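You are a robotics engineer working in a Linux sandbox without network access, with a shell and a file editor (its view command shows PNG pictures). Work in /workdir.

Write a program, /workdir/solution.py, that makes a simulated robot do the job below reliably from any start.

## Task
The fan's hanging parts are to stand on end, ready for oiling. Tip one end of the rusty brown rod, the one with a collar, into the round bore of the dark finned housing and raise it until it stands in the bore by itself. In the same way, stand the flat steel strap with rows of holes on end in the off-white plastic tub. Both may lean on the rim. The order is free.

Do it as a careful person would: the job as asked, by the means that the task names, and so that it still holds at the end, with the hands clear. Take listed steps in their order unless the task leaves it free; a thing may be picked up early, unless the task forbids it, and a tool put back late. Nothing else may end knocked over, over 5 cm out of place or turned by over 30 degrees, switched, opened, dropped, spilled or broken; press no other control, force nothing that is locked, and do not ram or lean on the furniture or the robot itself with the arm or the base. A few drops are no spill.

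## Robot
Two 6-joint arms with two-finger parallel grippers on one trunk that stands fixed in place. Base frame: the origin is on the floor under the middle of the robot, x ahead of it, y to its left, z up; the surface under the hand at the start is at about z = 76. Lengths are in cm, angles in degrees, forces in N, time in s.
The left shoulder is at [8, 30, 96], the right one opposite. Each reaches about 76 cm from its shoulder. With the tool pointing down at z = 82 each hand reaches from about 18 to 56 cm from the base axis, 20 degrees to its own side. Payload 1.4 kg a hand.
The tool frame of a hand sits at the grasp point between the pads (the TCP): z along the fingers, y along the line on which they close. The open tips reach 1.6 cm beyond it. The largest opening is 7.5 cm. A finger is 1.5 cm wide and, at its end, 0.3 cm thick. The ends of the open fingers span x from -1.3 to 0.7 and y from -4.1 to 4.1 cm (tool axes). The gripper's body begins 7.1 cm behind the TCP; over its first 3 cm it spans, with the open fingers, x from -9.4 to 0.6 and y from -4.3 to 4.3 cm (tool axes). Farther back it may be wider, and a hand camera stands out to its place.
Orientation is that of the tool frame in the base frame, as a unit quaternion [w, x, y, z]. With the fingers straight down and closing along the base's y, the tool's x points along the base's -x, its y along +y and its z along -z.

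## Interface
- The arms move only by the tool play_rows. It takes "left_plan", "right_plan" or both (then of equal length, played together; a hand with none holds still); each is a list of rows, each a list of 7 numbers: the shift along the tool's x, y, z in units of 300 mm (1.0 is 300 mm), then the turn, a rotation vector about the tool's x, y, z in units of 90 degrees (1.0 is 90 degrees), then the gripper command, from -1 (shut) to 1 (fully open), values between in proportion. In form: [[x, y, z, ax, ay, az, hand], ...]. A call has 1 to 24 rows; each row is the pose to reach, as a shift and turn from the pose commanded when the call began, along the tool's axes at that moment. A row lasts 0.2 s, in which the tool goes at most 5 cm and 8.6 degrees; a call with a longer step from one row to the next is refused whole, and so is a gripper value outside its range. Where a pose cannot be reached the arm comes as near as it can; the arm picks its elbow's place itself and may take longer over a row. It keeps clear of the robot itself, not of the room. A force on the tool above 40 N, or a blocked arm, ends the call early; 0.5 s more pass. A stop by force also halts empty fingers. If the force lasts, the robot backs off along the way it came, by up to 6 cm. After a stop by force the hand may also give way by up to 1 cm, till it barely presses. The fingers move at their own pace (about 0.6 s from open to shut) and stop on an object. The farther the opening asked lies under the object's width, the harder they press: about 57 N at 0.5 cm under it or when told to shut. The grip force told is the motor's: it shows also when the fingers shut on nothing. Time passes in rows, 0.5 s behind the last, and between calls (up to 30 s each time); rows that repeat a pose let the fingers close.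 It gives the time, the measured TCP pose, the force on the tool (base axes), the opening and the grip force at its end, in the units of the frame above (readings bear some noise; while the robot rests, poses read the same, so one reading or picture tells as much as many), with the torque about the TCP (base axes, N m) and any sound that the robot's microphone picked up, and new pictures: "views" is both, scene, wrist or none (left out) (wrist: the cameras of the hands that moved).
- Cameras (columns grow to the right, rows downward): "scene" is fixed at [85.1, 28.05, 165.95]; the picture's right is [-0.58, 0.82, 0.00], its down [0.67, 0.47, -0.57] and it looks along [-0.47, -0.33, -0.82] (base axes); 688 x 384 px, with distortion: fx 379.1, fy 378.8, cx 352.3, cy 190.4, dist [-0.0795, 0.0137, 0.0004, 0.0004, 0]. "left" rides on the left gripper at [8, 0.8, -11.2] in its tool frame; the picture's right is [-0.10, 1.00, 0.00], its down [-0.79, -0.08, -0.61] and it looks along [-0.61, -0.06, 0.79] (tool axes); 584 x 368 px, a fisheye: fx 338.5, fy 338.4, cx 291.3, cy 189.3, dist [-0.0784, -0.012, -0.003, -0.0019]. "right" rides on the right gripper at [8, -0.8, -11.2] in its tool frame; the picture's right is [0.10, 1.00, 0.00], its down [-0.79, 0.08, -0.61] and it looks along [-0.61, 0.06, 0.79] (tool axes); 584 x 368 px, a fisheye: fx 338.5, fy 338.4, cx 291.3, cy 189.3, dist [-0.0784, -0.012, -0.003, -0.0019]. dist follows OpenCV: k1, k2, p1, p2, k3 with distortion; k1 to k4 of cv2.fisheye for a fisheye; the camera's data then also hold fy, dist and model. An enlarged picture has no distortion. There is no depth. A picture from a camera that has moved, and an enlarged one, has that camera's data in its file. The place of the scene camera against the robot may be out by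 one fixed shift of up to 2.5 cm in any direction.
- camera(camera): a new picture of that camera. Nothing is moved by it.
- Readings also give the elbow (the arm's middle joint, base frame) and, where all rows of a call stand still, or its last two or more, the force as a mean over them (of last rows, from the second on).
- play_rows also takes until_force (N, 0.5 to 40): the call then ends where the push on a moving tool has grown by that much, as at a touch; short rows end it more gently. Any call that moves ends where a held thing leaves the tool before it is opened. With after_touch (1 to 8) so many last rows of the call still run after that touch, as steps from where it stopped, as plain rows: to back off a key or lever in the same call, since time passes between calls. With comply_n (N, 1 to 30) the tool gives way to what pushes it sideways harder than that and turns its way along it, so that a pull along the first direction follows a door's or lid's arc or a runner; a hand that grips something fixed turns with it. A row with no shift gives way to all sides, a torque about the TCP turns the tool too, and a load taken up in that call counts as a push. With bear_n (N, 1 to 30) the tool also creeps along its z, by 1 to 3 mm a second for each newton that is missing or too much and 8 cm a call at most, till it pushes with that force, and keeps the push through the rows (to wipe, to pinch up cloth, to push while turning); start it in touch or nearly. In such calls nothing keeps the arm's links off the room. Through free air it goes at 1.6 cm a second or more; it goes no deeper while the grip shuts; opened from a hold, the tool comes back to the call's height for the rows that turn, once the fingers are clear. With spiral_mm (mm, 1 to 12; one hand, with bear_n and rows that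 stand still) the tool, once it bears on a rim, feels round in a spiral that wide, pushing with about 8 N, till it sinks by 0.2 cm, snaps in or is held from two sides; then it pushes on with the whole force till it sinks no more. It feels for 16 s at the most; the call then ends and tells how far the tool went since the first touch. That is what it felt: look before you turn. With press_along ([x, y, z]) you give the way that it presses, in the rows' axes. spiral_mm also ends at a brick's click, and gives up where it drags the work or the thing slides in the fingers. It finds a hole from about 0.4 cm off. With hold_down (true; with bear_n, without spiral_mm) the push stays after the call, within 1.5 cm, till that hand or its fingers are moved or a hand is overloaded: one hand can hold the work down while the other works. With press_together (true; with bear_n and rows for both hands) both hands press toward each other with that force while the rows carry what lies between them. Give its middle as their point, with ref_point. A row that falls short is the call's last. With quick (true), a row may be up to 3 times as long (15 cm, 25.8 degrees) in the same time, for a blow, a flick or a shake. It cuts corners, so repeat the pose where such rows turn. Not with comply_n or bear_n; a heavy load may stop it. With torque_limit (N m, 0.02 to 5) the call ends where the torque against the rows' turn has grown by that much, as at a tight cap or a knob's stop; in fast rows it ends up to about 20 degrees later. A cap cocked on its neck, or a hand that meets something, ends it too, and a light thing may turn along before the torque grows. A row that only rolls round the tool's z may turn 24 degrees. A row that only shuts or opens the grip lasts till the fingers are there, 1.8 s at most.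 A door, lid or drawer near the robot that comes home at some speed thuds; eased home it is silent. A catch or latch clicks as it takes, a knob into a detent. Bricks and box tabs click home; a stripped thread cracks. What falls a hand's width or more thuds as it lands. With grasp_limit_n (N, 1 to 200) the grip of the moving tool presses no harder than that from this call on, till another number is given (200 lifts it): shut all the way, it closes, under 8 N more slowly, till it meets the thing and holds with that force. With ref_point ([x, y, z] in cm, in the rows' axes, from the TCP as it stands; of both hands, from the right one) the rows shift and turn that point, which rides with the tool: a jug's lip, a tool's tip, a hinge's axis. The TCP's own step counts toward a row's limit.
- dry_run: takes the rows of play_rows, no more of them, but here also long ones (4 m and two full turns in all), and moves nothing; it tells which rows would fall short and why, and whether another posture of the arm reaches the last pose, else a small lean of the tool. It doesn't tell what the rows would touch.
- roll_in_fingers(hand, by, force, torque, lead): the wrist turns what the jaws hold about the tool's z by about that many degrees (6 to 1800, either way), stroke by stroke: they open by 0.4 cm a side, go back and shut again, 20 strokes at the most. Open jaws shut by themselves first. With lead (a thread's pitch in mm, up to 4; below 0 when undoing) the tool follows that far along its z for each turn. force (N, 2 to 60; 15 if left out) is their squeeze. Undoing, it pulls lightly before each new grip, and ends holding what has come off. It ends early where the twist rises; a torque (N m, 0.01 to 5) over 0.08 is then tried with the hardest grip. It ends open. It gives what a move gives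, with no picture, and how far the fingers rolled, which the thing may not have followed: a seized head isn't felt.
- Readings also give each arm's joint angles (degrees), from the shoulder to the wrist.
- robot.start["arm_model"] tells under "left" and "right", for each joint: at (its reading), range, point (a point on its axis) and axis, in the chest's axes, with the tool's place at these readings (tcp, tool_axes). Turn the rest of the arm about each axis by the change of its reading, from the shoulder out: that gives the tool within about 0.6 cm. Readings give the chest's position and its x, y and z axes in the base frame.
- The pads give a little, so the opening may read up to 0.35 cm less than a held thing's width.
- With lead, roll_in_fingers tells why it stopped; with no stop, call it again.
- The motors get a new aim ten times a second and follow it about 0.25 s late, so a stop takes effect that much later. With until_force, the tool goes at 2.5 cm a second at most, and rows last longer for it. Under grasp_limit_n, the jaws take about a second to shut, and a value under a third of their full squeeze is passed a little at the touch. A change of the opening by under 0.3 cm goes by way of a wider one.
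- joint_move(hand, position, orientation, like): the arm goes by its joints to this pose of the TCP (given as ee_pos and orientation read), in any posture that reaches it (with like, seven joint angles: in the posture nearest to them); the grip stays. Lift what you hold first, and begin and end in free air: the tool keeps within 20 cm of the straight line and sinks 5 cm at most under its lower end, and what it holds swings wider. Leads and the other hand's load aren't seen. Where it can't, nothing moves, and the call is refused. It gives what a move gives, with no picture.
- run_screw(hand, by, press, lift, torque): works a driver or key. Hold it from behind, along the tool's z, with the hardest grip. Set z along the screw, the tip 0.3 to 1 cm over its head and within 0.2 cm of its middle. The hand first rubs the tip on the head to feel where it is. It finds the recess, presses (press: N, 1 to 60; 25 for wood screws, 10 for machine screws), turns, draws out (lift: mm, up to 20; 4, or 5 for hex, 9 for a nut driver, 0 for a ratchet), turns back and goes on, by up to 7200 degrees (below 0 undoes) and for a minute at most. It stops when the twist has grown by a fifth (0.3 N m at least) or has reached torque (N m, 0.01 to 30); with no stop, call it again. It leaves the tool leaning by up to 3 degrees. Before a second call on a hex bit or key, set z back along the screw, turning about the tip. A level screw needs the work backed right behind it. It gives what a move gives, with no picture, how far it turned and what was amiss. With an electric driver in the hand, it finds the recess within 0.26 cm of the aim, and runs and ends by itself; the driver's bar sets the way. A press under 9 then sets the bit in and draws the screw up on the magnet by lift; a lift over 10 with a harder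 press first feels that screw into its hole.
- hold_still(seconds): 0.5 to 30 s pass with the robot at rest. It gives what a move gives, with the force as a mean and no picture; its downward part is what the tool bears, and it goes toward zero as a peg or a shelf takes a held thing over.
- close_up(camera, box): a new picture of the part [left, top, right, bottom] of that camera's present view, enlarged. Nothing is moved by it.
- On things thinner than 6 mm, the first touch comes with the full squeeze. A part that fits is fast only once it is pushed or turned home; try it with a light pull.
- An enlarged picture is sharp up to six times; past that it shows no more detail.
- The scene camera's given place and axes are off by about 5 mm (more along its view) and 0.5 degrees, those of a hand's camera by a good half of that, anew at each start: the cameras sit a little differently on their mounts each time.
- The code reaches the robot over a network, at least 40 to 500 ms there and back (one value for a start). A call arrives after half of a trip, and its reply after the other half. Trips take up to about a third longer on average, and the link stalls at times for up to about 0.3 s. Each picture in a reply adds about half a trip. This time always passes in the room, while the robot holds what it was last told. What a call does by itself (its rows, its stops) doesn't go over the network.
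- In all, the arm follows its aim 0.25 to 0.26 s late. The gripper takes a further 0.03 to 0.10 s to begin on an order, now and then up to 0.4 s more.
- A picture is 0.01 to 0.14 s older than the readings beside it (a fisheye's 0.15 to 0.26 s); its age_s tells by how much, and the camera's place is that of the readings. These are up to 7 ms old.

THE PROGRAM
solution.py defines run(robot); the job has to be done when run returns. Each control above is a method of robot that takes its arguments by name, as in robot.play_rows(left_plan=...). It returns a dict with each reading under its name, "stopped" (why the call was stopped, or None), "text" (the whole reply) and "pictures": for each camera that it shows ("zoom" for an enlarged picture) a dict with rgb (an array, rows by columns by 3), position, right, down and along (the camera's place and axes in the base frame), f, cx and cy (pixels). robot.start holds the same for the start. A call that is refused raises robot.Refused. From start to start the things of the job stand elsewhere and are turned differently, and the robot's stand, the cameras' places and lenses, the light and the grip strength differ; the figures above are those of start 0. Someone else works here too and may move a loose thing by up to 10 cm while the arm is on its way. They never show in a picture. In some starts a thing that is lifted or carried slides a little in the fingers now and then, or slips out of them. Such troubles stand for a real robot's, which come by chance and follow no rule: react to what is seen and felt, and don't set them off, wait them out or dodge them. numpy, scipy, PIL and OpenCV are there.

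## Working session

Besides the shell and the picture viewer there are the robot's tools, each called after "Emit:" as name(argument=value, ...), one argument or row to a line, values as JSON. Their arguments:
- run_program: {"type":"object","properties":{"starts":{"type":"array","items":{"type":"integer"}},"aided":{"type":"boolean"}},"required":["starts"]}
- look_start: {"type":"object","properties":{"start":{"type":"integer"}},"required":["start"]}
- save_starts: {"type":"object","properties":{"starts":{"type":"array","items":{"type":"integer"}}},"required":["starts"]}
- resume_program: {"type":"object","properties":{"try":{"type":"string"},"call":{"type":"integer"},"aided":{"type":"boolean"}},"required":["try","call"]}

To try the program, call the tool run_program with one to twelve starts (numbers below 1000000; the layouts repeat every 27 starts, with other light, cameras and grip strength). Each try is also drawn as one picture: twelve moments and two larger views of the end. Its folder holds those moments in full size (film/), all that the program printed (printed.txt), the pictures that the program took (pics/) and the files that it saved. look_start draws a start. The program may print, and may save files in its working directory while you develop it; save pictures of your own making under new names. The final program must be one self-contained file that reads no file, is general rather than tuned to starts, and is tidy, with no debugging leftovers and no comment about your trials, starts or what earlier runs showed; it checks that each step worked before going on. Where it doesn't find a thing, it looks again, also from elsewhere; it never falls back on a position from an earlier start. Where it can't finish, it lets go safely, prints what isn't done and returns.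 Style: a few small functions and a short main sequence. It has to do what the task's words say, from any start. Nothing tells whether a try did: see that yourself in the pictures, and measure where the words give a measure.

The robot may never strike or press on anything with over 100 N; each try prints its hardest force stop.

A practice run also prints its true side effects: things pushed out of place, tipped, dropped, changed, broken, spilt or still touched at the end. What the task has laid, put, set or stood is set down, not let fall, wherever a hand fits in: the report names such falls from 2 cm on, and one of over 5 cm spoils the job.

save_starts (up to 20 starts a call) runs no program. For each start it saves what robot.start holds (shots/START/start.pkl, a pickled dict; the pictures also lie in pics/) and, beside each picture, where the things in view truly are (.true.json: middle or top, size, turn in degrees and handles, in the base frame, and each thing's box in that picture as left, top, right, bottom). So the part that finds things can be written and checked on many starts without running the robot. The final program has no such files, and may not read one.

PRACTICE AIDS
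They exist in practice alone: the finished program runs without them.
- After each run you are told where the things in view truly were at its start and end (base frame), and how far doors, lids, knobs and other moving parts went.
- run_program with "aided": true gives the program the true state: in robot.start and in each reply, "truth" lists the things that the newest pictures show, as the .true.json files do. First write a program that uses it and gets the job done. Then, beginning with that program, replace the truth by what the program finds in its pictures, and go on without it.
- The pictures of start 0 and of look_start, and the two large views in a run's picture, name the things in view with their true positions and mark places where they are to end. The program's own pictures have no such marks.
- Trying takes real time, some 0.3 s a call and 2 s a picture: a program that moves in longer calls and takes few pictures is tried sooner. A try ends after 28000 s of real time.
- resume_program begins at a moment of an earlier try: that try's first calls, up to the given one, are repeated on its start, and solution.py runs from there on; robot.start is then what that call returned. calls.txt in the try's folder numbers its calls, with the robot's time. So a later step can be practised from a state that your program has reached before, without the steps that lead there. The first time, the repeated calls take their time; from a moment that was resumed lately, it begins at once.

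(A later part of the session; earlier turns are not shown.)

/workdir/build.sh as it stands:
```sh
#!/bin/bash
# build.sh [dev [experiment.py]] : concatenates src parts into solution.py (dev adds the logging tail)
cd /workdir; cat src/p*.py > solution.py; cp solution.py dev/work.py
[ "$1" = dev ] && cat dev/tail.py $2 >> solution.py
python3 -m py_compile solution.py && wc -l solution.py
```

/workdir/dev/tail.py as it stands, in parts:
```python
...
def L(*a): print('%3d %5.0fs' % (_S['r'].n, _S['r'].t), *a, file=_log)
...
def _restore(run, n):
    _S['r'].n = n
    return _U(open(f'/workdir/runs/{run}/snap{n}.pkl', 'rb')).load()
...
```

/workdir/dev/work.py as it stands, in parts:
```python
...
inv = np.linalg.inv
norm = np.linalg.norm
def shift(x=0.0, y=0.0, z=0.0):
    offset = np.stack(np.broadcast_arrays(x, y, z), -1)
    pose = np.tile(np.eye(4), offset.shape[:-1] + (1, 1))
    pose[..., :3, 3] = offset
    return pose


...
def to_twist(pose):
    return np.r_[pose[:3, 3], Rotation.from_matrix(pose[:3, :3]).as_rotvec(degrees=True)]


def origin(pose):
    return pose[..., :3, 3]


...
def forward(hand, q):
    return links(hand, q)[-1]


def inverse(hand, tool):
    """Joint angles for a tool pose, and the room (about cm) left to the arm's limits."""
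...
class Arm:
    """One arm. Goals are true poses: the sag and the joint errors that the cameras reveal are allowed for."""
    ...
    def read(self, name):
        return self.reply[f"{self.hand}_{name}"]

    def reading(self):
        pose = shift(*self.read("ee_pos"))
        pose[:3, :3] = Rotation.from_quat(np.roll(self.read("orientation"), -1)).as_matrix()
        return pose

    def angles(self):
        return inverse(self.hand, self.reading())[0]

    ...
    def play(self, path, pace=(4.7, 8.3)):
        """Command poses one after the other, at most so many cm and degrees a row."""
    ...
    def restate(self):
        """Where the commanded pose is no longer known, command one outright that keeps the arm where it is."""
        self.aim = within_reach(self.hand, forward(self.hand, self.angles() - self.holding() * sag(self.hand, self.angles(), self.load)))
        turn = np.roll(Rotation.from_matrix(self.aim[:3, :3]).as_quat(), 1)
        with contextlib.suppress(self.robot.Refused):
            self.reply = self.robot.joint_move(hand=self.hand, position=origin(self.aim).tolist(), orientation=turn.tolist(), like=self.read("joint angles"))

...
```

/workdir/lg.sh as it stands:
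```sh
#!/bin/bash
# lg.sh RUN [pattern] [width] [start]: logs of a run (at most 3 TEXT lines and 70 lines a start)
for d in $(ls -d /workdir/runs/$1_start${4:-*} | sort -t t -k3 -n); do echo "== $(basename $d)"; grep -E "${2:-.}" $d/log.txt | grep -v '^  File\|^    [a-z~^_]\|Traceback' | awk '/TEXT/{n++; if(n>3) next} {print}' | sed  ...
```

```bash
cd /workdir; for r in 015 016 017 018 020 021; do echo "== $r"; grep -v Traceback runs/${r}_start4/log.txt | sed -E 's/^ *([0-9]+) +[0-9]+s +/\1 /; s/  +/ /g; s/\[ /[/g; s/; the commanded pose is now the measured one//' | cut -c1-170 | head -24; done; grep -h -B2 blocked runs/014*/log.txt | cut -c1-200 | head -30
```

```text
== 015
0 PLAN rod cost 5.4 r turn0 off7 side-0 pitch0 STAND droop0 face-146 lean0 entry20 (4s)
0 [[-10.1 -15.8 76.5 48.5 -0.2 -42.9]
 [-10. -12. 59.4 29.4 5.4 -27.3]
 [19.8 44.8 67.9 -43.3 13.8 -5.1]] 5.648658698706534
2 [-8.8 8.7 108.9 50.7 -2.3 -58.2] [-1.1 0.9 2.1 -1.7 -0.7 1.2] r w 2.33 g 52 F [0.5 0.6 -6.4] lag [-0.6 -0.8 -1.4] [1.6 -0.1 -0.1] | load [35.2 -26.3 89.7] hd 113 tilt 7
4 [-9. 3.8 102.4 50.3 -1.9 -55.2] [-1.4 0.9 2.5 -0.5 -0.4 1.6] r w 2.33 g 52 F [-1.7 1.6 -6.9] lag [-1.1 -0.9 -1.9] [3. 0.9 -0.4] | load [37.8 -27.2 94.6] hd 114 tilt 12 
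6 [-9.3 -1.1 96. 49.8 -1.5 -52.1] [-1.6 0.8 3. 0.4 -0.1 1.8] r w 2.33 g 52 F [1.3 0.2 -4.4] lag [-1.2 -1. -2.5] [3.9 1.9 -0.5] | load [39.5 -28. 100.2] hd 115 tilt 19 TRU
8 [-9.6 -6. 89.5 49.4 -1.1 -49. ] [-2.1 0.4 3.2 1.7 0.7 1.5] r w 2.33 g 52 F [1.9 0.4 -4.2] lag [-1.3 -1. -2.9] [4.5 3. -0.1] | load [40.2 -28.5 106.4] hd 114 tilt 26 TRU
10 [-9.8 -10.9 83. 49. -0.6 -46. ] [-2.7 0.5 3.1 3.2 1.5 1.6] r w 2.33 g 52 F [0.6 0.8 -7. ] lag [-1.1 -1.2 -3.5] [5.4 4.3 -0.1] | load [39.7 -29. 112.6] hd 112 tilt 33 T
12 [-10.1 -15.8 76.5 48.5 -0.2 -42.9] [-3.9 0.3 3.4 4. 3.2 1.1] r w 2.33 g 52 F [0.9 0.5 -7.2] lag [-0.7 -1.4 -4. ] [5.5 5.4 0.6] | load [38.1 -29.3 118.9] hd 107 tilt 40
14 [-10.1 -15.2 73.6 45.3 0.7 -40.3] [-4.4 -0.2 3.2 5.4 3.8 1. ] r w 2.33 g 52 F [-1.1 1. -6.9] lag [-1. -1.4 -4.2] [5.6 6.3 0.7] | load [38.5 -29.5 121.1] hd 106 tilt 43
16 [-10.1 -14.5 70.8 42.2 1.7 -37.7] [-4.5 -0.3 3.5 5.4 3.9 0.7] r w 2.32 g 52 F [-0.4 0.3 -3.9] lag [-0.7 -1.6 -4.3] [5.5 6.4 0.8] | load [39.4 -29.9 123.4] hd 103 tilt 
18 [-10. -13.9 67.9 39. 2.6 -35.1] [-4.6 -0.3 3.6 5.8 4.2 0.3] r w 2.32 g 52 F [-2. 0.8 -7.5] lag [-0.4 -1.6 -4.6] [5.5 7.2 1. ] | load [40. -30.1 125.6] hd 101 tilt 52 T
20 [-10. -13.3 65.1 35.8 3.5 -32.5] [-4.9 -0.3 3.4 6.3 4.7 -0.5] r w 2.32 g 52 F [-3.1 2.1 -12.6] lag [-0.2 -1.6 -4.7] [5.2 7.7 1.7] | load [40.5 -30.3 128.2] hd 96 tilt 
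22 [-10. -12.7 62.2 32.6 4.5 -29.9] [-5.5 -0.2 3.6 6.5 5. -1.2] r w 2.32 g 52 F [-1.5 2.3 -8.3] lag [0.2 -2. -5. ] [5.4 8.2 2.2] | load [41. -30.7 130.5] hd 90 tilt 58 TR
24 [-10. -12. 59.4 29.4 5.4 -27.3] [-6. -0.3 3.8 6.2 5.7 -2. ] r w 2.32 g 52 F [-0.9 1. -9.3] lag [0.6 -2.1 -5. ] [4.9 8.5 2.6] | load [41.3 -31. 133.1] hd 82 tilt 61 TRU
26 [-5. -2.6 60.8 17.3 6.8 -23.6] [-4.1 -0.6 4.3 6. 3.7 -1.6] r w 2.19 g 52 F [-1.6 -0.8 -5.8] lag [0.6 -2. -5.2] [4.3 8.6 2.4] | load [49.1 -28.9 130.6] hd 85 tilt 66 TR
28 [-0.1 6.9 62.2 5.2 8.2 -19.9] [-2.6 -0.6 4.3 6. 2. -1.1] r w 2.19 g 53 F [-6.2 0.5 -13.2] lag [0.6 -1.6 -5.4] [3.9 8.9 2.2] | load [56.3 -25.2 126.9] hd 86 tilt 70 TRU
30 [4.9 16.4 63.6 -6.9 9.6 -16.2] [-1.9 -0.1 3.7 6.1 1.6 -1.5] r w 2.19 g 52 F [-3.1 -0.8 -7.2] lag [0.8 -1.3 -5.5] [3.1 9.1 2.8] | load [62.4 -20.3 122.1] hd 86 tilt 73 
32 [9.8 25.9 65.1 -19.1 11. -12.5] [-1.4 -0.6 4.1 5.6 0.9 -1.1] r w 2.19 g 52 F [-6. -1.9 -7.3] lag [0.4 -1.1 -5.1] [2.4 8.6 2.6] | load [66.7 -14.6 116.8] hd 79 tilt 76 
34 [14.8 35.3 66.5 -31.2 12.4 -8.8] [-1. -0.3 3.7 6.3 0.6 -1.3] r w 2.19 g 52 F [-3.7 -1.4 -3.8] lag [0.4 -0.8 -5.4] [1.9 9.3 3.2] | load [69.4 -8.3 109.9] hd 72 tilt 79 
36 [19.8 44.8 67.9 -43.3 13.8 -5.1] [-0.7 -0.1 3.4 4.3 0.4 -1.3] r w 2.19 g 53 F [-2.4 -0.6 -3.2] lag [0.3 -0.6 -4.5] [1.1 7.3 2.9] | load [70.4 -1.9 103.8] hd 49 tilt 78
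36 END
== 016
1 TEXT right hand out of reach, approached as far as the arm can: row 14 (row 14: joint 6 at its end (1 is at the shoulder); short by 1.1 cm and 1.0 degrees)
1 ok [0. 5. 85. 40. -0. -0.] [15.5 20.5 0.1 12.9 27.9 -117.5] lag 26.0 cm 119.6 deg w 0.02
2 ok [0. 0. 70. 30. -0. -0.] [0.4 22.3 7.4 47.9 2.7 -99. ] lag 30.8 cm 120.5 deg w 0.02
3 TEXT right hand out of reach, approached as far as the arm can: row 10 (row 10: joint 6 at its end (1 is at the shoulder); short by 1.4 cm and 1.0 degrees)
3 ok [0. 25. 75. 25. -0. -0.] [17.7 9.4 16.6 15.7 20.3 -117.6] lag 31.6 cm 117.7 deg w 0.02
4 ok [0. 20. 60. 15. -0. 0.] [1.4 6.3 32.8 44.9 -5.6 -99.3] lag 40.6 cm 118.3 deg w 0.02
5 ok [0. 35. 60. 20. 30. -0.] [15.2 -1.2 45.5 -15.4 -30.5 -116.6] lag 26.9 cm 117.9 deg w 0.02
6 ok [-0. 30. 45. 10. 30. -0.] [-1.4 -7.9 63.9 8. -46.8 -87.9] lag 43.8 cm 118.5 deg w 0.02
7 ok [10. 45. 50. 15. -30. 20.] [2.1 26.9 -17.3 71. 40.8 -104.5] lag 36.2 cm 115.5 deg w 0.02
8 TEXT right hand out of reach, approached as far as the arm can: row 11 (row 11: joint 4 at its end (1 is at the shoulder); short by 1.0 cm and 2.0 degrees)
8 ok [10. 40. 35. 5. -30. 20.] [-10.2 17.3 20.6 82.7 15.7 -105.2] lag 50.3 cm 118.6 deg w 0.02
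9 TEXT right hand out of reach, approached as far as the arm can: row 15 (row 15: joint 6 at its end (1 is at the shoulder); short by 1.1 cm and 3.0 degrees)
10 TEXT right hand out of reach, approached as far as the arm can: row 1 (row 1: joint 6 at its end (1 is at the shoulder); short by 1.2 cm and 3.0 degrees)
10 ok [0. -5. 85. 40. 50. -40.] [1.1 26.8 6.3 -1.4 -47.7 -77.6] lag 30.6 cm 104.0 deg w 0.02
11 ok [0. -10. 70. 30. 50. -40.] [-4.4 44.6 -21.9 29. -61. -49.2] lag 41.4 cm 103.2 deg w 0.02
12 TEXT right hand out of reach, approached as far as the arm can: row 14 (row 14: joint 4 at its end (1 is at the shoulder); short by 0.5 cm and 2.0 degrees)
13 TEXT right hand out of reach, approached as far as the arm can: row 1 (row 1: joint 4 at its end (1 is at the shoulder); short by 0.3 cm and 3.0 degrees)
13 ok [20. 15. 75. 30. -50. 30.] [-23.4 33.7 -23.7 57.6 29.9 -102. ] lag 26.5 cm 100.9 deg w 0.02
14 TEXT right hand out of reach, approached as far as the arm can: row 4 (row 4: joint 4 at its end (1 is at the shoulder); short by 1.5 cm and 3.0 degrees)
14 ok [20. 10. 60. 20. -50. 30.] [-25. 32.9 -1.5 67.6 24.6 -105.8] lag 41.0 cm 98.9 deg w 0.02
15 STOPPED play_rows stopped in row 19 (right hand): the force on the tool passed its limit at 48 N (the readings are from after the stop)
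15 BLOCKED [0. 50. 45. 15. 0. -0.] [-2.1 1.4 33.1 19.4 -19.7 -88.5] lag 31.3 cm 95.5 deg w 0.08
16 restated [0. 50. 45. 15. 0. -0.] [-0.3 0.5 0.2 -0.1 -0.1 -0.1] lag 0.8 cm 0.8 deg w 0.0
17 ok [0. 45. 30. 5. 0. -0.] [-0.3 0.3 0.5 0.3 0.1 -0. ] lag 0.9 cm 1.1 deg w 0.0
== 017
1 ok [0. 5. 85. 40. -0. -0.] [-1.7 -0.6 2.3 2.5 2.1 -0.2] lag 2.4 cm 4.4 deg w 2.32
2 ok [0. 0. 70. 30. -0. -0.] [-2.6 0.6 3.5 5.7 3. -0.6] lag 5.5 cm 9.9 deg w 2.32
3 ok [0. 25. 75. 25. -0. -0.] [-1.3 0.1 1.7 3.9 2. -0.6] lag 3.1 cm 6.0 deg w 2.32
4 ok [0. 20. 60. 15. -0. 0.] [-1.6 1.4 3.7 5.6 1.9 -1.2] lag 6.6 cm 10.8 deg w 2.32
5 ok [0. 35. 60. 20. 30. -0.] [-1.2 -0.7 3.8 2.4 0. -0.4] lag 3.3 cm 5.8 deg w 2.32
6 ok [-0. 30. 45. 10. 30. -0.] [-1.3 1.2 4.5 4. 0.7 -1.3] lag 6.3 cm 10.4 deg w 2.32
7 ok [10. 45. 50. 15. -30. 20.] [-1. -0.8 3. 3.9 3.2 -2.6] lag 3.0 cm 5.9 deg w 2.32
8 ok [10. 40. 35. 5. -30. 20.] [-1.3 0.3 5.5 5.6 1.7 -2.9] lag 6.8 cm 10.3 deg w 2.32
10 ok [0. -5. 85. 40. 50. -40.] [-2.2 -0.2 2.1 1.1 -0.7 2.8] lag 2.3 cm 2.8 deg w 2.32
11 ok [0. -10. 70. 30. 50. -40.] [-3.9 -0.7 4.7 0.1 3.6 -0.4] lag 3.0 cm 4.5 deg w 2.32
13 ok [20. 15. 75. 30. -50. 30.] [-1.4 -1.4 2.5 2.8 5.2 -2.8] lag 2.1 cm 5.1 deg w 2.31
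14 ok [20. 10. 60. 20. -50. 30.] [-1.8 -0.2 3.7 5.3 4. -3.5] lag 4.2 cm 7.1 deg w 2.31
15 ok [0. 50. 45. 15. -0. -0.] [-0.5 -1.7 3.4 2.3 0.7 -0.7] lag 2.1 cm 4.1 deg w 2.23
16 ok [0. 45. 30. 5. 0. -0.] [-1. 0.2 7.5 4.8 1. -1.6] lag 8.6 cm 12.7 deg w 2.2
17 ok [0. 5. 85. 40. -0. -0.] [-1.3 1.1 1.5 2.5 1.9 -0.2] lag 2.7 cm 5.3 deg w 2.2
18 ok [0. -0. 70. 30. 0. 0.] [-2. 0.6 3.4 5.2 2.5 -0.7] lag 5.1 cm 9.3 deg w 2.2
19 ok [0. 25. 75. 25. 0. 0.] [-1.2 -0.1 2.9 1.6 2.1 -0.5] lag 2.9 cm 4.8 deg w 2.2
20 ok [0. 20. 60. 15. -0. -0.] [-1.5 1.2 3.6 4.8 1.8 -1.1] lag 6.1 cm 9.7 deg w 2.2
21 ok [0. 35. 60. 20. 30. 0.] [-1.2 -0.7 3.6 2.2 0.2 -0.6] lag 3.1 cm 5.6 deg w 2.2
22 ok [0. 30. 45. 10. 30. -0.] [-1.4 0.4 5.4 3.4 0.6 -1.3] lag 6.0 cm 9.9 deg w 2.2
23 ok [10. 45. 50. 15. -30. 20.] [-1.1 -1.3 3.5 3.9 3.4 -2.8] lag 3.0 cm 6.0 deg w 2.2
24 ok [10. 40. 35. 5. -30. 20.] [-1.3 -0.2 6.2 4.7 2.4 -2.9] lag 6.5 cm 9.7 deg w 2.2
25 ok [0. -5. 85. 40. 50. -40.] [-2. 0.1 1.5 1.3 -0.8 2.9] lag 2.1 cm 2.7 deg w 2.2
26 ok [0. -10. 70. 30. 50. -40.] [-3.3 -0.8 4.3 -0.4 2.8 -0.2] lag 2.5 cm 3.3 deg w 2.2
== 018
0 t: 170.8
left_ee_pos: [7.87, 52.6, 103.58]
left_orientation: [0.038, -0.674, 0.737, 0.039]
left_contact_force: [-0.5, 0.3, -0.6]
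left_moment: [0.03, 0.02, 0.01]
left_gripper_width: 0.39
left_grasp_force: 0.0
left_joint angles: [-85.0, -4.6, 0.0, 95.5, 82.9, 90.4, -0.1]
left_elbow: [5.98, 29.98, 122.56]
right_ee_pos: [68.55, -14.55, 115.92]
right_orientation: [0.671, -0.058, 0.713, 0.193]
right_contact_force: [1.2, 0.1, -2.6]
right_moment: [-0.05, 0.0, 0.01]
right_gripper_width: 2.33
right_grasp_force: 52.3
right_joint angles: [10.5, 31.3, 0.0, 67.3, -7.2, 79.8, 11.1]
right_elbow: [21.48, -27.12, 118.52]
right joints allow a turn about the tool's z of: [100.0, -120.0]
chest position: [0.03, 0.0, 95.99]
chest axes: [[1.0, 0.0, -0.0002], [0.0, 1.0, 0.0], [0.0002, 0.0, 1.0]]
stops so far: 1
stopped in row 24 (right hand): the arm was blocked
1 END
== 020
3 ok 2 [-10. -12. 65. 40. -0. -30.] [-0.1 1.6 2. 6.6 -0.3 1.1] lag 5.1 cm 10.2 deg w 2.33
5 ok 2 [0.6 -11.9 73.6 43.2 11.3 50.1] [-0.3 1.1 1.2 5.7 0.2 -2.3] lag 3.9 cm 8.8 deg w 2.33
6 ok 2 [3.7 -1.8 88.8 11.1 1.1 30.4] [-0.5 1.1 0.9 7.1 1.2 -0.9] lag 4.5 cm 9.2 deg w 2.33
8 ok 2 [-9. -19.5 75.2 36.4 33.6 -26.2] [0.2 1.5 1.3 5.1 -1.3 1.7] lag 3.6 cm 7.2 deg w 2.33
10 ok 2 [18.6 8.1 50.7 51.6 -37.6 28. ] [-0.2 0.9 1.5 3.8 2.4 -2.1] lag 2.9 cm 5.7 deg w 2.33
11 ok 2 [-12.5 7.5 46.2 50.9 -11. 57. ] [0.1 1.7 1.5 5.4 1.3 -2.7] lag 4.5 cm 8.7 deg w 2.33
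13 ok 2 [5. 28.6 66.5 -12.9 -10.4 52.9] [-0.1 1.4 1.1 7.9 0.4 -2.1] lag 5.7 cm 10.1 deg w 2.35
15 ok 2 [9.9 11. 44.6 58.6 -48.3 -23.6] [-0. 2. 1.1 4. 1.8 -0.1] lag 3.3 cm 7.3 deg w 2.35
17 ok 2 [-18.6 -6.9 77.2 18.5 -34.1 54.2] [0. 1.9 0.8 5.5 0.8 -3. ] lag 4.0 cm 7.0 deg w 2.34
20 ok 2 [-13.8 15.7 40.1 36.1 -22.4 -43.9] [-0.4 0.6 2.9 6.2 0.5 2.1] lag 5.2 cm 10.6 deg w 2.31
21 ok 2 [-8.5 -13.2 81.9 28.1 10.7 -55.9] [-0.4 1.6 1.4 6.3 -1. 2.5] lag 4.8 cm 9.4 deg w 2.31
22 ok 2 [13. -15.7 36.5 65.6 25.3 -19.5] [-0.6 0.5 1.5 5.1 -0.1 0.9] lag 2.9 cm 6.8 deg w 2.21
23 ok 2 [-14.7 7.1 53.7 54.9 -8.1 -50.2] [0. 1. 0.9 5.5 -0.7 2.1] lag 3.5 cm 8.0 deg w 2.21
26 ok 2 [5.3 23.1 32.2 46.9 28.7 49.8] [-0.2 1.4 2.2 5.7 -0.5 -2.1] lag 5.0 cm 10.5 deg w 2.21
27 ok 2 [4.8 -2.5 58. 63.6 14.9 10.2] [-0. 1.8 0.5 3.7 0. 0.4] lag 2.5 cm 6.0 deg w 2.21
29 ok 2 [-12.1 -3. 64.6 12.7 -2.1 4.9] [0.3 1.5 1.4 8.3 0. -0.2] lag 6.0 cm 11.3 deg w 2.21
31 ok 2 [-13. 14. 56.3 24.8 -0.2 -55.6] [0.2 1. 1.9 5.8 -0.7 2.8] lag 4.9 cm 9.2 deg w 2.21
33 ok 2 [-13.6 10.9 60.8 25.9 -11.9 21.1] [0.1 2.4 1.4 5.5 1. -1.7] lag 5.3 cm 9.1 deg w 2.21
34 ok 2 [-11.8 4.7 68. 1.3 -37.7 55.9] [-0.3 2.1 1. 5.7 0.2 -3. ] lag 4.7 cm 7.3 deg w 2.21
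37 ok 2 [-12.1 13.4 57. 23.7 -25. -47.9] [0.1 1.3 2. 6.2 0.2 2.5] lag 5.3 cm 10.8 deg w 2.21
38 STOPPED play_rows stopped in row 24 (right hand): the arm was blocked
38 BLOCKED 2 [-5.2 9.7 95.6 -9.4 7.1 -48.7]
41 ok 2 [7.3 10.8 59.1 35. -19.2 1.6] [-0.1 1.4 1.9 4.3 0.7 -0.8] lag 4.1 cm 7.4 deg w 2.21
43 ok 2 [-16.6 1.9 47.9 39.5 -14.1 -49.5] [0.2 1.4 2.4 6.7 -0.2 2.8] lag 5.7 cm 11.5 deg w 2.21
== 021
1 [0, 50, 40, 20, 0, 0] every row is in reach
2 [0, 50, 30, 20, 0, 0] every row is in reach
3 [0, 50, 25, 20, 0, 0] every row is in reach
4 [0, 50, 20, 20, 0, 0] every row is in reach
5 [0, 50, 17, 20, 0, 0] every row is in reach
6 [0, 50, 15, 20, 0, 0] every row is in reach
7 [0, 10, 70, 86, 0, 0] every row is in reach
8 [0, 10, 70, 88, 0, 0] every row is in reach
9 TEXT right hand would fall short: row 12 (row 12: joint 4 at its end (1 is at the shoulder); short by 0.9 cm and 0.0 degrees; no clear posture reaches the last pose fro
9 [0, 10, 70, 89.5, 0, 0] right hand would fall short: row 12 (row 12: joint 4 at its end (1 is at the shoulder); short by 0.9 cm and 0.0 degrees; no clear posture reache
10 TEXT right hand would fall short: row 12 (row 12: the arm is stretched; short by 7.0 cm and 294.0 degrees; another posture of the arm reaches the last pose)
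10 [0, 10, 70, -86, 0, 0] right hand would fall short: row 12 (row 12: the arm is stretched; short by 7.0 cm and 294.0 degrees; another posture of the arm reaches the las
11 TEXT right hand would fall short: row 12 (row 12: the arm is stretched; short by 6.9 cm and 293.0 degrees; another posture of the arm reaches the last pose)
11 [0, 10, 70, -88, 0, 0] right hand would fall short: row 12 (row 12: the arm is stretched; short by 6.9 cm and 293.0 degrees; another posture of the arm reaches the las
12 [0, 10, 70, 20, 80, 0] every row is in reach
13 [0, 10, 70, 20, 86, 0] every row is in reach
14 [0, 10, 70, 20, 88, 0] every row is in reach
15 [0, 10, 70, 20, -88, 0] every row is in reach
16 [0, 10, 70, 20, 0, 116] every row is in reach
17 [0, 10, 70, 20, 0, 118] every row is in reach
18 [0, 10, 70, 20, 0, 119.5] every row is in reach
18 END
 92   269s   grip (0,) {} l w 2.27 g 56 F [0.  0.1 4.9] lag [-0.  -0.6  1.6] 
 94   271s   lifted l w 2.20 g 57 F [-0.6  0.4 -7.3] lag [-0.1 -0.6 -2.3] | load [25.6 -4.2 84.2] hd 83 tilt 0 TRUE [25.7 -4.  83.5] yaw -96.0 tilt 22 z [80.3, 86.7]
 98   291s STOPPED play_rows stopped in row 4 (left hand): the arm was blocked; the commanded pose is now the measured one
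 98   291s PRINT the left arm stopped in row 4 (left hand): the arm was blocked; the commanded pose is now the measured one
--
 57   158s   grip (0,) {} r w 2.35 g 52 F [-0.1 -1.3 13.7] lag [ 0.3 -0.2  1.7] 
 59   161s   lifted r w 2.35 g 52 F [ 0.2 -1.4 -6.8] lag [-0.2 -0.7 -1.2] | load [ 31.6 -25.1  85.5] hd 111 tilt 1 TRUE [ 32.6 -25.8  82.6] yaw -69.0 tilt 20 z [75.9, 89.4]
 61   174s STOPPED play_rows stopped in row 24 (right hand): the arm was blocked; the commanded pose is now the measured one
 61   174s PRINT the right arm stopped in row 24 (right hand): the arm was blocked; the commanded pose is now the measured one
--
  File "solution.py", line 187, in play
    raise Trouble(f"the {self.hand} arm {self.reply['stopped']}")
<run_path>.Trouble: the right arm stopped in row 24 (right hand): the arm was blocked; the commanded pose is now the measured one
```

```bash
cd /workdir; cat > dev/e1.py <<'EOF'
Arm.unstrained = lambda self, poses: poses
def _run(robot):
    w, a, g = _restore('027_start4', 146)
    a.reply = robot.hold_still(seconds=0.5)
    a.restate()
    def show(tag):
        lag = a.angles() - inverse(a.hand, a.aim)[0]; tw = to_twist(inv(a.aim) @ a.reading())
        L(tag, lag, '%.1f cm %.1f deg' % (norm(tw[:3]), norm(tw[3:])), np.array(a.read('contact_force')), np.round(a.read('moment'), 2).tolist())
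    L(a.angles())
    show('start')
    def step(dq, tag):
        try:
            a.play([forward(a.hand, inverse(a.hand, a.aim)[0] + dq)]); show(tag); return True
        except Trouble:
            show('   after ' + tag); return False
    e = np.eye(6)
    for j, d, n in ((3, -0.5, 9), (2, -0.4, 6), (1, -0.3, 6), (3, -0.5, 4), (4, 1, 3), (5, 1, 3)):
        for k in range(n):
            if not step(d * e[j], f'q{j + 1}'): break
EOF
ls runs/027_start4/snap*; ./build.sh dev dev/e1.py
```

```text
runs/027_start4/snap146.pkl
runs/027_start4/snap217.pkl
runs/027_start4/snap238.pkl
runs/027_start4/snap37.pkl
runs/027_start4/snap70.pkl
1293 solution.py
```

Emit:
resume_program(
  try="027_start4",
  call=157,
)

```text
start 4: the program ran to its end; ended at 466 s after 26 calls; force stops 0; side effects: down rod is still touched; picture: runs/028_start4/film.png
truly, at the start (base frame, cm): short rusty down-rod middle [32.8, -25.1, 77.5], turned -69.0 degrees; slotted strap middle [51.4, 21.4, 76.2], turned -178.0 degrees; plastic tub middle [49.8, -32.2, 80.3], turned -65.0 degrees; grey fan top cover middle [50.8, 42.2, 83.3], turned 130.0 degrees; grey fan stator middle [50.8, 42.2, 85.3], turned 130.0 degrees; grey fan bottom cover middle [50.8, 42.2, 79.4], turned 130.0 degrees; notebook middle [54.0, 45.9, 76.8], turned 50.0 degrees; combination pliers middle [60.1, 36.4, 76.7], turned -144.0 degrees; parts tray middle [50.0, -10.0, 77.2], turned 90.0 degrees; combination pliers handle middle [62.0, 35.7, 76.7], turned to 0.0 degrees (shut 0.0, open 32.0); hexagonal pot middle [69.3, 26.5, 78.0], turned 96.0 degrees; short screwdriver middle [67.4, 35.2, 77.0], turned -128.0 degrees; pin punch middle [66.0, 45.0, 76.4], turned -137.0 degrees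; rewound fan stator middle [60.0, -55.0, 83.7], turned 160.0 degrees; thin screwdriver middle [67.1, 17.6, 76.6], turned -143.0 degrees; rewound fan bottom cover middle [60.0, -55.0, 77.8], turned 160.0 degrees
truly, at the end (base frame, cm): short rusty down-rod middle [72.3, -2.4, 97.3], turned -121.0 degrees; slotted strap middle [47.9, -28.3, 83.3], turned -147.0 degrees; plastic tub middle [49.9, -31.8, 80.3], turned -61.0 degrees; finned motor housing middle [79.2, 1.5, 82.7], turned 90.0 degrees; slot insulating paper middle [70.0, -11.2, 76.0]; leather wallet middle [72.8, -21.2, 77.4], turned 76.0 degrees; parts tray middle [50.0, -10.0, 77.2], turned 90.0 degrees; thin screwdriver middle [67.1, 17.6, 76.6], turned -143.0 degrees; hexagonal pot middle [69.3, 26.5, 78.0], turned 96.0 degrees; old fan top cover middle [85.3, 26.8, 81.7], turned 90.0 degrees; old fan stator middle [85.3, 26.8, 83.7], turned 90.0 degrees; old fan bottom cover middle [85.3, 26.8, 77.8], turned 90.0 degrees; burnt fan stator middle [81.0, -37.0, 83.7], turned 110.0 degrees; burnt fan bottom cover middle [81.0, -37.0, 77.8], turned 110.0 degrees
truly, parts that move: combination pliers handle turns from 0 (shut) to 32 (open) degrees: 0 at the start, 0 to 0 on the way, 0 at the end; tare key slides from 0 (shut) to 2 (open) mm: -0 at the start, -0 to -0 on the way, -0 at the end
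```

```bash
cd /workdir; ./lg.sh 028 . 170
```

```text
== 028_start4
148 [22. 49.8 55.5 -12.5 -7.2 -15.2]
148 start [-0. 2.1 1.7 6.2 -0.1 0.5] 6.6 cm 10.1 deg [-9. -3.7 -6.3] [0.0, -0.11, 0.02]
149 q4 [0. 2. 1.8 6.4 -0. 0.6] 6.7 cm 10.2 deg [9.4 3.7 -1.6] [-0.07, 0.17, 0.0]
150 STOPPED play_rows stopped in row 1 (right hand): the arm was blocked
151 after q4 [-0.2 2. 1.7 5.9 0.1 0.4] 6.4 cm 9.8 deg [-8.7 -3.6 -6.9] [0.03, -0.13, -0.06]
152 q3 [-0. 1.9 2.1 6. -0.1 0.5] 6.6 cm 10.1 deg [-4.8 -2.5 -5. ] [-0.03, 0.02, 0.01]
153 q3 [-0. 1.9 2.1 6.5 -0.1 0.5] 6.8 cm 10.5 deg [-2.6 -1.1 -5.9] [-0.05, 0.08, 0.0]
154 q3 [0. 1.9 2.4 6.5 -0.2 0.5] 7.1 cm 10.8 deg [-5.4 -1.9 -6.1] [-0.01, 0.01, -0.01]
155 q3 [0. 2. 1.9 6.8 -0.1 0.5] 6.9 cm 10.7 deg [-7. -2.2 -6.3] [-0.04, 0.0, -0.03]
156 q3 [-0.1 1.9 1.9 6.8 -0. 0.6] 6.8 cm 10.7 deg [7.9 3.2 -1.9] [-0.11, 0.17, 0.01]
157 STOPPED play_rows stopped in row 1 (right hand): the arm was blocked
158 after q3 [0.1 2. 1.7 5.8 0.1 0.5] 6.3 cm 9.6 deg [6.2 3. -3.3] [-0.03, 0.08, 0.01]
159 q2 [-0. 2.3 1.7 5.9 0.1 0.4] 6.6 cm 10.0 deg [-4.1 -1.3 -6.3] [-0.04, -0.08, -0.02]
160 STOPPED play_rows stopped in row 1 (right hand): the arm was blocked
161 after q2 [0. 2. 1.7 5.7 0. 0.3] 6.2 cm 9.5 deg [-13.5 -4.4 -7. ] [0.01, -0.18, -0.03]
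162 q4 [0. 2. 1.6 6.4 0.1 0.4] 6.4 cm 10.0 deg [-4.2 -2.3 -5.6] [-0.04, -0.06, -0.05]
163 q4 [0. 1.9 1.7 6.6 -0. 0.3] 6.5 cm 10.3 deg [7.6 2.9 -2.9] [-0.07, 0.19, -0.02]
164 q4 [0.1 2. 1.7 6.9 0. 0.4] 6.7 cm 10.7 deg [-3.9 -0.9 -5. ] [-0.05, 0.09, -0.03]
165 STOPPED play_rows stopped in row 1 (right hand): the arm was blocked
166 after q4 [0.2 1.9 1.8 5.4 -0. 0.5] 6.1 cm 9.2 deg [6. 3.4 -3.9] [-0.06, 0.0, 0.07]
167 q5 [-0. 2. 1.7 5.5 -0.5 0.4] 6.1 cm 9.3 deg [4.6 2.3 -4.6] [-0.04, 0.0, -0.1]
168 q5 [-0. 2. 1.5 5.8 -0.7 0.5] 6.1 cm 9.4 deg [0.7 0.5 -5.2] [-0.01, -0.01, -0.07]
169 q5 [0.1 2.1 1.3 5.9 -0.5 0.4] 6.1 cm 9.4 deg [-17.1 -7. -7.3] [0.03, -0.11, -0.03]
170 q6 [0. 1.9 1.5 5.8 -0.4 0.2] 6.0 cm 9.2 deg [-7.5 -3.3 -6.3] [0.02, -0.11, -0.06]
171 q6 [0.1 2. 1. 6.1 -0.4 -0.1] 5.8 cm 9.1 deg [7.4 3.9 -2.6] [-0.03, 0.08, -0.12]
172 q6 [0.1 2.1 1.1 6. -0.2 -0.4] 5.8 cm 9.1 deg [-0.6 -0.6 -3.9] [0.03, 0.04, -0.08]
172 END rss 129 MB
```

```bash
cd /workdir; cat > dev/e1.py <<'EOF'
Arm.unstrained = lambda self, poses: poses
def _run(robot):
    w, a, g = _restore('027_start4', 146)
    a.reply = robot.hold_still(seconds=0.5)
    a.restate()
    home = shift(z=7) @ a.aim
    def lag():
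        tw = to_twist(inv(a.aim) @ a.reading()); return '%.2f/%.1f/%.0f' % (norm(tw[:3]), (a.angles() - inverse(a.hand, a.aim)[0])[3], a.read('contact_force')[0])
    def jm(p):
        a.aim = p
        a.reply = robot.joint_move(hand=a.hand, position=origin(p).tolist(), orientation=np.roll(Rotation.from_matrix(p[:3, :3]).as_quat(), 1).tolist(), like=a.read('joint angles'))
        return a.reply['stopped']
    for back in (0, 7, 14):
        p = shift(x=-back * 0.92, y=-back * 0.38) @ home
        jm(p); out = [lag()]
        for k in range(14):
            try: a.play([p]); out.append(lag())
            except Trouble: out.append('BLOCKED'); jm(p)
        L('still', back, *out)
    jm(home); out = []
    for k in range(14):
        t = a.reply['t']; s = jm(shift(z=0.3 * (k % 5)) @ home); out.append('BLOCKED' if s else lag())
    L('jm', *out, a.reply['t'] - t)
    out = []
    for k in range(8):
        a.reply = robot.hold_still(seconds=0.5); out.append('BLOCKED' if a.reply['stopped'] else lag())
    L('hold', *out)
EOF
./build.sh dev dev/e1.py
```

```text
1301 solution.py
```

Emit:
resume_program(
  try="027_start4",
  call=157,
)

```text
start 4: the program ran to its end; ended at 500 s after 56 calls; force stops 0; side effects: down rod is still touched; picture: runs/029_start4/film.png
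truly, at the start (base frame, cm): short rusty down-rod middle [32.8, -25.1, 77.5], turned -69.0 degrees; slotted strap middle [51.4, 21.4, 76.2], turned -178.0 degrees; plastic tub middle [49.8, -32.2, 80.3], turned -65.0 degrees; grey fan top cover middle [50.8, 42.2, 83.3], turned 130.0 degrees; grey fan stator middle [50.8, 42.2, 85.3], turned 130.0 degrees; grey fan bottom cover middle [50.8, 42.2, 79.4], turned 130.0 degrees; notebook middle [54.0, 45.9, 76.8], turned 50.0 degrees; combination pliers middle [60.1, 36.4, 76.7], turned -144.0 degrees; parts tray middle [50.0, -10.0, 77.2], turned 90.0 degrees; combination pliers handle middle [62.0, 35.7, 76.7], turned to 0.0 degrees (shut 0.0, open 32.0); hexagonal pot middle [69.3, 26.5, 78.0], turned 96.0 degrees; short screwdriver middle [67.4, 35.2, 77.0], turned -128.0 degrees; pin punch middle [66.0, 45.0, 76.4], turned -137.0 degrees; rewound fan stator middle [60.0, -55.0, 83.7], turned 160.0 degrees; thin screwdriver middle [67.1, 17.6, 76.6], turned -143.0 degrees; rewound fan bottom cover middle [60.0, -55.0, 77.8], turned 160.0 degrees
truly, at the end (base frame, cm): short rusty down-rod middle [60.4, -8.6, 109.6], turned -94.0 degrees; slotted strap middle [47.9, -28.3, 83.3], turned -147.0 degrees; plastic tub middle [49.9, -31.8, 80.3], turned -61.0 degrees; finned motor housing middle [79.2, 1.5, 82.7], turned 90.0 degrees; parts tray middle [50.0, -10.0, 77.2], turned 90.0 degrees; slot insulating paper middle [70.0, -11.2, 76.0]; leather wallet middle [72.8, -21.2, 77.4], turned 76.0 degrees
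truly, parts that move: combination pliers handle turns from 0 (shut) to 32 (open) degrees: 0 at the start, 0 to 0 on the way, 0 at the end
```

```bash
cd /workdir; ./lg.sh 029 'still|jm|hold|Error|joint_move' 300
```

```text
== 029_start4
171 still 0 6.16/4.3/-8 6.10/7.6/0 5.92/7.9/2 5.94/7.5/3 5.96/7.1/2 5.99/7.1/3 6.01/6.6/1 6.03/6.5/2 6.05/9.2/2 BLOCKED BLOCKED 6.70/5.5/5 BLOCKED 6.46/8.0/4 BLOCKED
186 still 7 6.02/6.8/8 6.29/6.8/8 6.30/6.7/8 6.32/6.6/7 6.33/6.7/7 6.33/6.8/6 6.33/6.8/5 6.35/6.9/6 6.36/6.9/6 6.37/6.9/6 6.38/6.8/6 6.36/6.9/5 6.37/6.8/6 6.38/6.8/6 6.39/6.8/4
201 still 14 6.23/7.1/9 6.44/7.0/6 6.44/7.0/5 6.45/6.9/5 6.45/6.9/5 6.46/6.9/4 6.46/6.9/5 6.46/6.9/5 6.47/6.9/4 6.47/6.9/4 6.47/6.9/5 6.48/6.8/4 6.48/6.8/5 6.48/6.8/4 6.48/6.8/4
```

```bash
cd /workdir; tail -5 runs/029_start4/log.txt | cut -c1-300; sed -n 158,185p runs/029_start4/calls.txt | awk '{printf "%s %s %s; ", $1,$2,$4}'
```

```text
Refused: it found no way there; nothing moved

201   499s END rss 129 MB
158 434.5 hold_still; 159 435.7 joint_move; 160 437.2 joint_move; 161 438.3 play_rows; 162 439.4 play_rows; 163 440.6 play_rows; 164 441.7 play_rows; 165 442.9 play_rows; 166 444.0 play_rows; 167 445.1 play_rows; 168 446.3 play_rows; 169 447.9 play_rows; 170 449.1 joint_move; 171 450.2 joint_move; 172 451.8 play_rows; 173 453.0 joint_move; 174 454.2 joint_move; 175 455.3 play_rows; 176 456.9 play_rows; 177 458.1 joint_move; 178 459.2 joint_move; 179 460.3 play_rows; 180 462.0 play_rows; 181 463.1 joint_move; 182 464.3 joint_move; 183 466.0 joint_move; 184 467.1 play_rows; 185 468.2 play_rows; 
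```

```bash
cd /workdir; cat > dev/e1.py <<'EOF'
Arm.unstrained = lambda self, poses: poses
def _run(robot):
    w, a, g = _restore('027_start4', 146)
    a.reply = robot.hold_still(seconds=0.5)
    a.restate()
    for q2, q3 in ((40, 55), (25, 70), (10, 90), (45, 40)):
        for q4, q5, q6 in ((25, -7, -15), (10, -7, -15), (-2, -7, -15), (-14, -7, -15), (-14, 25, 0), (-28, -7, -15)):
            q = np.array([15, q2, q3, q4, q5, q6]); tag = ''
            if forward(a.hand, q)[2, 3] < 108: continue
            try: a.play(forward(a.hand, np.linspace(inverse(a.hand, a.aim)[0], q, 8)[1:]))
            except Trouble: tag = 'BLOCKED'
            lags = []
            for k in range(7):
                a.reply = robot.hold_still(seconds=0.5 + 0.07 * k); lags.append(a.angles() - inverse(a.hand, a.aim)[0])
                if a.reply['stopped']: tag += ' HB'
            lags = np.array(lags)
            L('map', q, 'mean', lags.mean(0), 'ptp', np.ptp(lags, axis=0), 'w', a.read('gripper_width'), tag)
EOF
./build.sh dev dev/e1.py
```

```text
1291 solution.py
```

Emit:
resume_program(
  try="027_start4",
  call=157,
)

```text
start 4: the program ran to its end; ended at 749 s after 184 calls; force stops 0; side effects: down rod is still touched; picture: runs/030_start4/film.png
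truly, at the start (base frame, cm): short rusty down-rod middle [32.8, -25.1, 77.5], turned -69.0 degrees; slotted strap middle [51.4, 21.4, 76.2], turned -178.0 degrees; plastic tub middle [49.8, -32.2, 80.3], turned -65.0 degrees; grey fan top cover middle [50.8, 42.2, 83.3], turned 130.0 degrees; grey fan stator middle [50.8, 42.2, 85.3], turned 130.0 degrees; grey fan bottom cover middle [50.8, 42.2, 79.4], turned 130.0 degrees; notebook middle [54.0, 45.9, 76.8], turned 50.0 degrees; combination pliers middle [60.1, 36.4, 76.7], turned -144.0 degrees; parts tray middle [50.0, -10.0, 77.2], turned 90.0 degrees; combination pliers handle middle [62.0, 35.7, 76.7], turned to 0.0 degrees (shut 0.0, open 32.0); hexagonal pot middle [69.3, 26.5, 78.0], turned 96.0 degrees; short screwdriver middle [67.4, 35.2, 77.0], turned -128.0 degrees; pin punch middle [66.0, 45.0, 76.4], turned -137.0 degrees; rewound fan stator middle [60.0, -55.0, 83.7], turned 160.0 degrees; thin screwdriver middle [67.1, 17.6, 76.6], turned -143.0 degrees; rewound fan bottom cover middle [60.0, -55.0, 77.8], turned 160.0 degrees
truly, at the end (base frame, cm): short rusty down-rod middle [76.9, -11.4, 121.0], turned -150.0 degrees; slotted strap middle [47.9, -28.3, 83.3], turned -147.0 degrees; plastic tub middle [49.9, -31.8, 80.3], turned -61.0 degrees; finned motor housing middle [79.2, 1.5, 82.7], turned 90.0 degrees
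truly, parts that move: combination pliers handle turns from 0 (shut) to 32 (open) degrees: 0 at the start, 0 to 0 on the way, 0 at the end
```

```bash
cd /workdir; ./lg.sh 030 'map|Error|Refused' 300
```

```text
== 030_start4
156 map [15 40 55 10 -7 -15] mean [-0.2 2.4 1.7 4.8 0.2 0.2] ptp [0.1 0.1 0.1 0.1 0.1 0.1] w 2.33 
164 map [15 40 55 -2 -7 -15] mean [-0.1 2.3 1.5 6.5 0.1 0.4] ptp [0.1 0.1 0.1 0.1 0.2 0. ] w 2.33 
173 map [15 40 55 -14 -7 -15] mean [0. 2. 1.5 6.4 -0. 0.4] ptp [0. 0. 0.1 0.1 0. 0. ] w 2.33 BLOCKED
182 map [15 40 55 -14 25 0] mean [-0.1 1.9 1.6 5.5 -0.1 0. ] ptp [0. 0. 0.1 0.1 0. 0. ] w 2.29 BLOCKED
191 map [15 40 55 -28 -7 -15] mean [0. 2.2 1.6 6.8 -0.1 0.4] ptp [0. 0. 0. 0. 0.1 0.1] w 2.21 BLOCKED
199 map [15 25 70 25 -7 -15] mean [-0. 2.4 1.4 3.8 -0.1 0.4] ptp [0. 0. 0. 0.1 0. 0. ] w 2.21 
207 map [15 25 70 10 -7 -15] mean [0. 2.4 1.4 5.5 -0.2 0.4] ptp [0. 0. 0. 0. 0. 0.] w 2.21 
215 map [15 25 70 -2 -7 -15] mean [-0. 2.3 1.8 6.8 -0.1 0.4] ptp [0.1 0.1 0.2 0.2 0.2 0.2] w 2.21 
224 map [15 25 70 -14 -7 -15] mean [-0. 1.8 1.8 6. 0. 0.4] ptp [0. 0. 0.1 0. 0. 0. ] w 2.21 BLOCKED
232 map [15 25 70 -14 25 0] mean [0. 2.7 2.6 6.4 -0.6 -0. ] ptp [0. 0.1 0.1 0.2 0.1 0.1] w 2.21 
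241 map [15 25 70 -28 -7 -15] mean [-0.1 2. 1.7 6.8 0. 0.4] ptp [0. 0. 0.1 0.1 0.1 0.2] w 2.21 BLOCKED
249 map [15 10 90 10 -7 -15] mean [-0.1 2.4 0.9 5.1 0.1 0.7] ptp [0. 0.1 0.1 0.2 0. 0. ] w 2.21 
257 map [15 10 90 -2 -7 -15] mean [-0. 2.3 1.1 6.5 0. 0.4] ptp [0. 0.1 0.2 0.2 0.1 0. ] w 2.21 
265 map [15 10 90 -14 -7 -15] mean [-0.1 2.3 1.4 7.4 0.1 0.5] ptp [0. 0.1 0.1 0. 0.1 0.1] w 2.21 
273 map [15 10 90 -14 25 0] mean [-0. 2.2 1.6 6.3 -0.4 -0.1] ptp [0.1 0. 0.1 0.1 0.2 0. ] w 2.21 
282 map [15 10 90 -28 -7 -15] mean [0. 1.7 1.7 6.5 0. 0.4] ptp [0. 0. 0. 0. 0. 0.] w 2.21 BLOCKED
290 map [15 45 40 25 -7 -15] mean [-0.1 1.4 2.3 4.2 0. 0.7] ptp [0. 0.3 0.6 0.4 0.2 0.1] w 2.21 
298 map [15 45 40 10 -7 -15] mean [-0. 1.8 2.5 6.3 0. 0.6] ptp [0. 0.1 0.3 0.2 0. 0. ] w 2.21 
306 map [15 45 40 -2 -7 -15] mean [0. 2. 1.9 7.3 -0. 0.7] ptp [0. 0.1 0.2 0.2 0.2 0. ] w 2.21 
314 map [15 45 40 -14 -7 -15] mean [0. 2. 1.6 7.9 0. 0.6] ptp [0.1 0.1 0.4 0.2 0.3 0.1] w 2.21 
322 map [15 45 40 -14 25 0] mean [-0. 2. 2.2 6.8 -0. -0.2] ptp [0. 0.1 0.2 0.2 0. 0. ] w 2.21 
330 map [15 45 40 -28 -7 -15] mean [-0.1 2.1 1.8 8.1 0.7 0.8] ptp [0. 0.1 0.2 0.2 0.1 0.1] w 2.21 
```

```bash
cd /workdir; cat > dev/e1.py <<'EOF'
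Arm.unstrained = lambda self, poses: poses
def _run(robot):
    w, a, g = _restore('027_start4', 146)
    a.reply = robot.hold_still(seconds=0.5)
    a.restate()
    home = shift(z=7) @ a.aim
    L('map home', inverse(a.hand, home)[0])
    def js(): j = a.read('joint angles'); return '%.1f,%.1f,%.1f|%.1f' % (j[1], j[3], j[4], a.angles()[3])
    for dq in ([0] * 6, [0, 0, 0, 8, 0, 0], [0, 0, 0, 16, 0, 0], [0, -5, 10, -5, 0, 0], [0, 0, 0, 0, 7, 15], [0] * 6):
        p = forward(a.hand, inverse(a.hand, home)[0] + dq); out = []
        for k in range(7):
            try: a.play([p]); out.append(js())
            except Trouble: out.append('BLOCKED')
            _time.sleep(0.03 * k)
        L('map', dq, *out)
        out = []
        for k in range(3):
            a.reply = robot.hold_still(seconds=0.5 + 0.07 * k); out.append(js())
        L('map hold', *out)
EOF
./build.sh dev dev/e1.py
```

```text
1293 solution.py
```

Emit:
resume_program(
  try="027_start4",
  call=157,
)

```text
start 4: the program ran to its end; ended at 535 s after 73 calls; force stops 0; side effects: down rod is still touched; picture: runs/031_start4/film.png
truly, at the start (base frame, cm): short rusty down-rod middle [32.8, -25.1, 77.5], turned -69.0 degrees; slotted strap middle [51.4, 21.4, 76.2], turned -178.0 degrees; plastic tub middle [49.8, -32.2, 80.3], turned -65.0 degrees; grey fan top cover middle [50.8, 42.2, 83.3], turned 130.0 degrees; grey fan stator middle [50.8, 42.2, 85.3], turned 130.0 degrees; grey fan bottom cover middle [50.8, 42.2, 79.4], turned 130.0 degrees; notebook middle [54.0, 45.9, 76.8], turned 50.0 degrees; combination pliers middle [60.1, 36.4, 76.7], turned -144.0 degrees; parts tray middle [50.0, -10.0, 77.2], turned 90.0 degrees; combination pliers handle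 middle [62.0, 35.7, 76.7], turned to 0.0 degrees (shut 0.0, open 32.0); hexagonal pot middle [69.3, 26.5, 78.0], turned 96.0 degrees; short screwdriver middle [67.4, 35.2, 77.0], turned -128.0 degrees; pin punch middle [66.0, 45.0, 76.4], turned -137.0 degrees; rewound fan stator middle [60.0, -55.0, 83.7], turned 160.0 degrees; thin screwdriver middle [67.1, 17.6, 76.6], turned -143.0 degrees; rewound fan bottom cover middle [60.0, -55.0, 77.8], turned 160.0 degrees
truly, at the end (base frame, cm): short rusty down-rod middle [73.2, -3.3, 106.0], turned -51.0 degrees; slotted strap middle [47.9, -28.3, 83.3], turned -147.0 degrees; plastic tub middle [49.9, -31.8, 80.3], turned -61.0 degrees; finned motor housing middle [79.2, 1.5, 82.7], turned 90.0 degrees; slot insulating paper middle [70.0, -11.2, 76.0]; leather wallet middle [72.8, -21.2, 77.4], turned 76.0 degrees; thin screwdriver middle [67.1, 17.6, 76.6], turned -143.0 degrees; parts tray middle [50.0, -10.0, 77.2], turned 90.0 degrees; old fan top cover middle [85.3, 26.8, 81.7], turned 90.0 degrees; hexagonal pot middle [69.3, 26.5, 78.0], turned 96.0 degrees; old fan stator middle [85.3, 26.8, 83.7], turned 90.0 degrees
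truly, parts that move: combination pliers handle turns from 0 (shut) to 32 (open) degrees: 0 at the start, 0 to 0 on the way, 0 at the end
```

```bash
cd /workdir; ./lg.sh 031 'map|Error|Refused' 300
```

```text
== 031_start4
148 map home [22. 59. 15.9 7.9 -7.2 -15.7]
155 map [0, 0, 0, 0, 0, 0] 57.5,24.3,9.9|9.8 58.0,24.6,11.3|11.7 58.1,24.5,11.3|11.2 58.1,24.5,11.3|11.1 58.1,24.5,11.3|11.0 58.1,24.4,11.3|11.2 58.1,24.4,11.3|11.0
158 map hold 58.1,24.4,11.3|11.2 58.1,24.3,11.3|11.2 58.2,24.3,11.3|11.2
165 map [0, 0, 0, 8, 0, 0] 58.5,24.6,19.2|19.1 58.5,24.6,19.2|18.7 58.5,24.6,19.2|19.1 58.5,24.6,19.2|19.3 58.5,24.6,19.2|19.3 58.5,24.6,19.2|19.2 58.5,24.7,19.2|19.2
168 map hold 58.6,25.1,18.9|18.8 58.6,25.1,18.9|19.1 58.6,25.1,18.9|19.0
175 map [0, 0, 0, 16, 0, 0] 59.4,20.9,28.1|28.0 59.5,20.9,28.1|27.3 59.5,20.9,28.1|27.3 59.5,20.9,28.1|27.2 59.5,20.9,28.1|28.5 59.5,20.9,28.1|28.1 59.5,20.9,28.1|28.0
178 map hold 59.5,20.9,28.1|27.9 59.5,20.9,28.1|27.9 59.5,20.9,28.1|27.8
187 map [0, -5, 10, -5, 0, 0] 56.8,28.2,9.2|9.2 BLOCKED 57.2,26.4,10.2|10.2 57.2,25.9,10.2|10.3 57.2,25.9,10.2|10.4 57.2,25.9,10.2|10.3 BLOCKED
190 map hold 58.8,26.5,15.5|15.1 58.8,26.6,15.5|15.1 58.8,26.6,15.5|15.0
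202 map [0, 0, 0, 0, 7, 15] BLOCKED BLOCKED 61.4,18.9,14.2|13.6 BLOCKED BLOCKED BLOCKED 62.6,16.4,16.0|17.3
205 map hold 62.1,17.9,15.3|14.8 62.1,17.9,15.3|14.9 62.1,17.9,15.3|15.0
216 map [0, 0, 0, 0, 0, 0] BLOCKED 60.3,22.7,12.4|12.2 BLOCKED 60.9,20.6,13.4|13.8 BLOCKED BLOCKED 60.5,24.1,12.0|11.8
219 map hold 60.4,23.9,12.0|12.1 60.4,23.9,12.0|12.3 60.3,23.8,12.0|11.7
```

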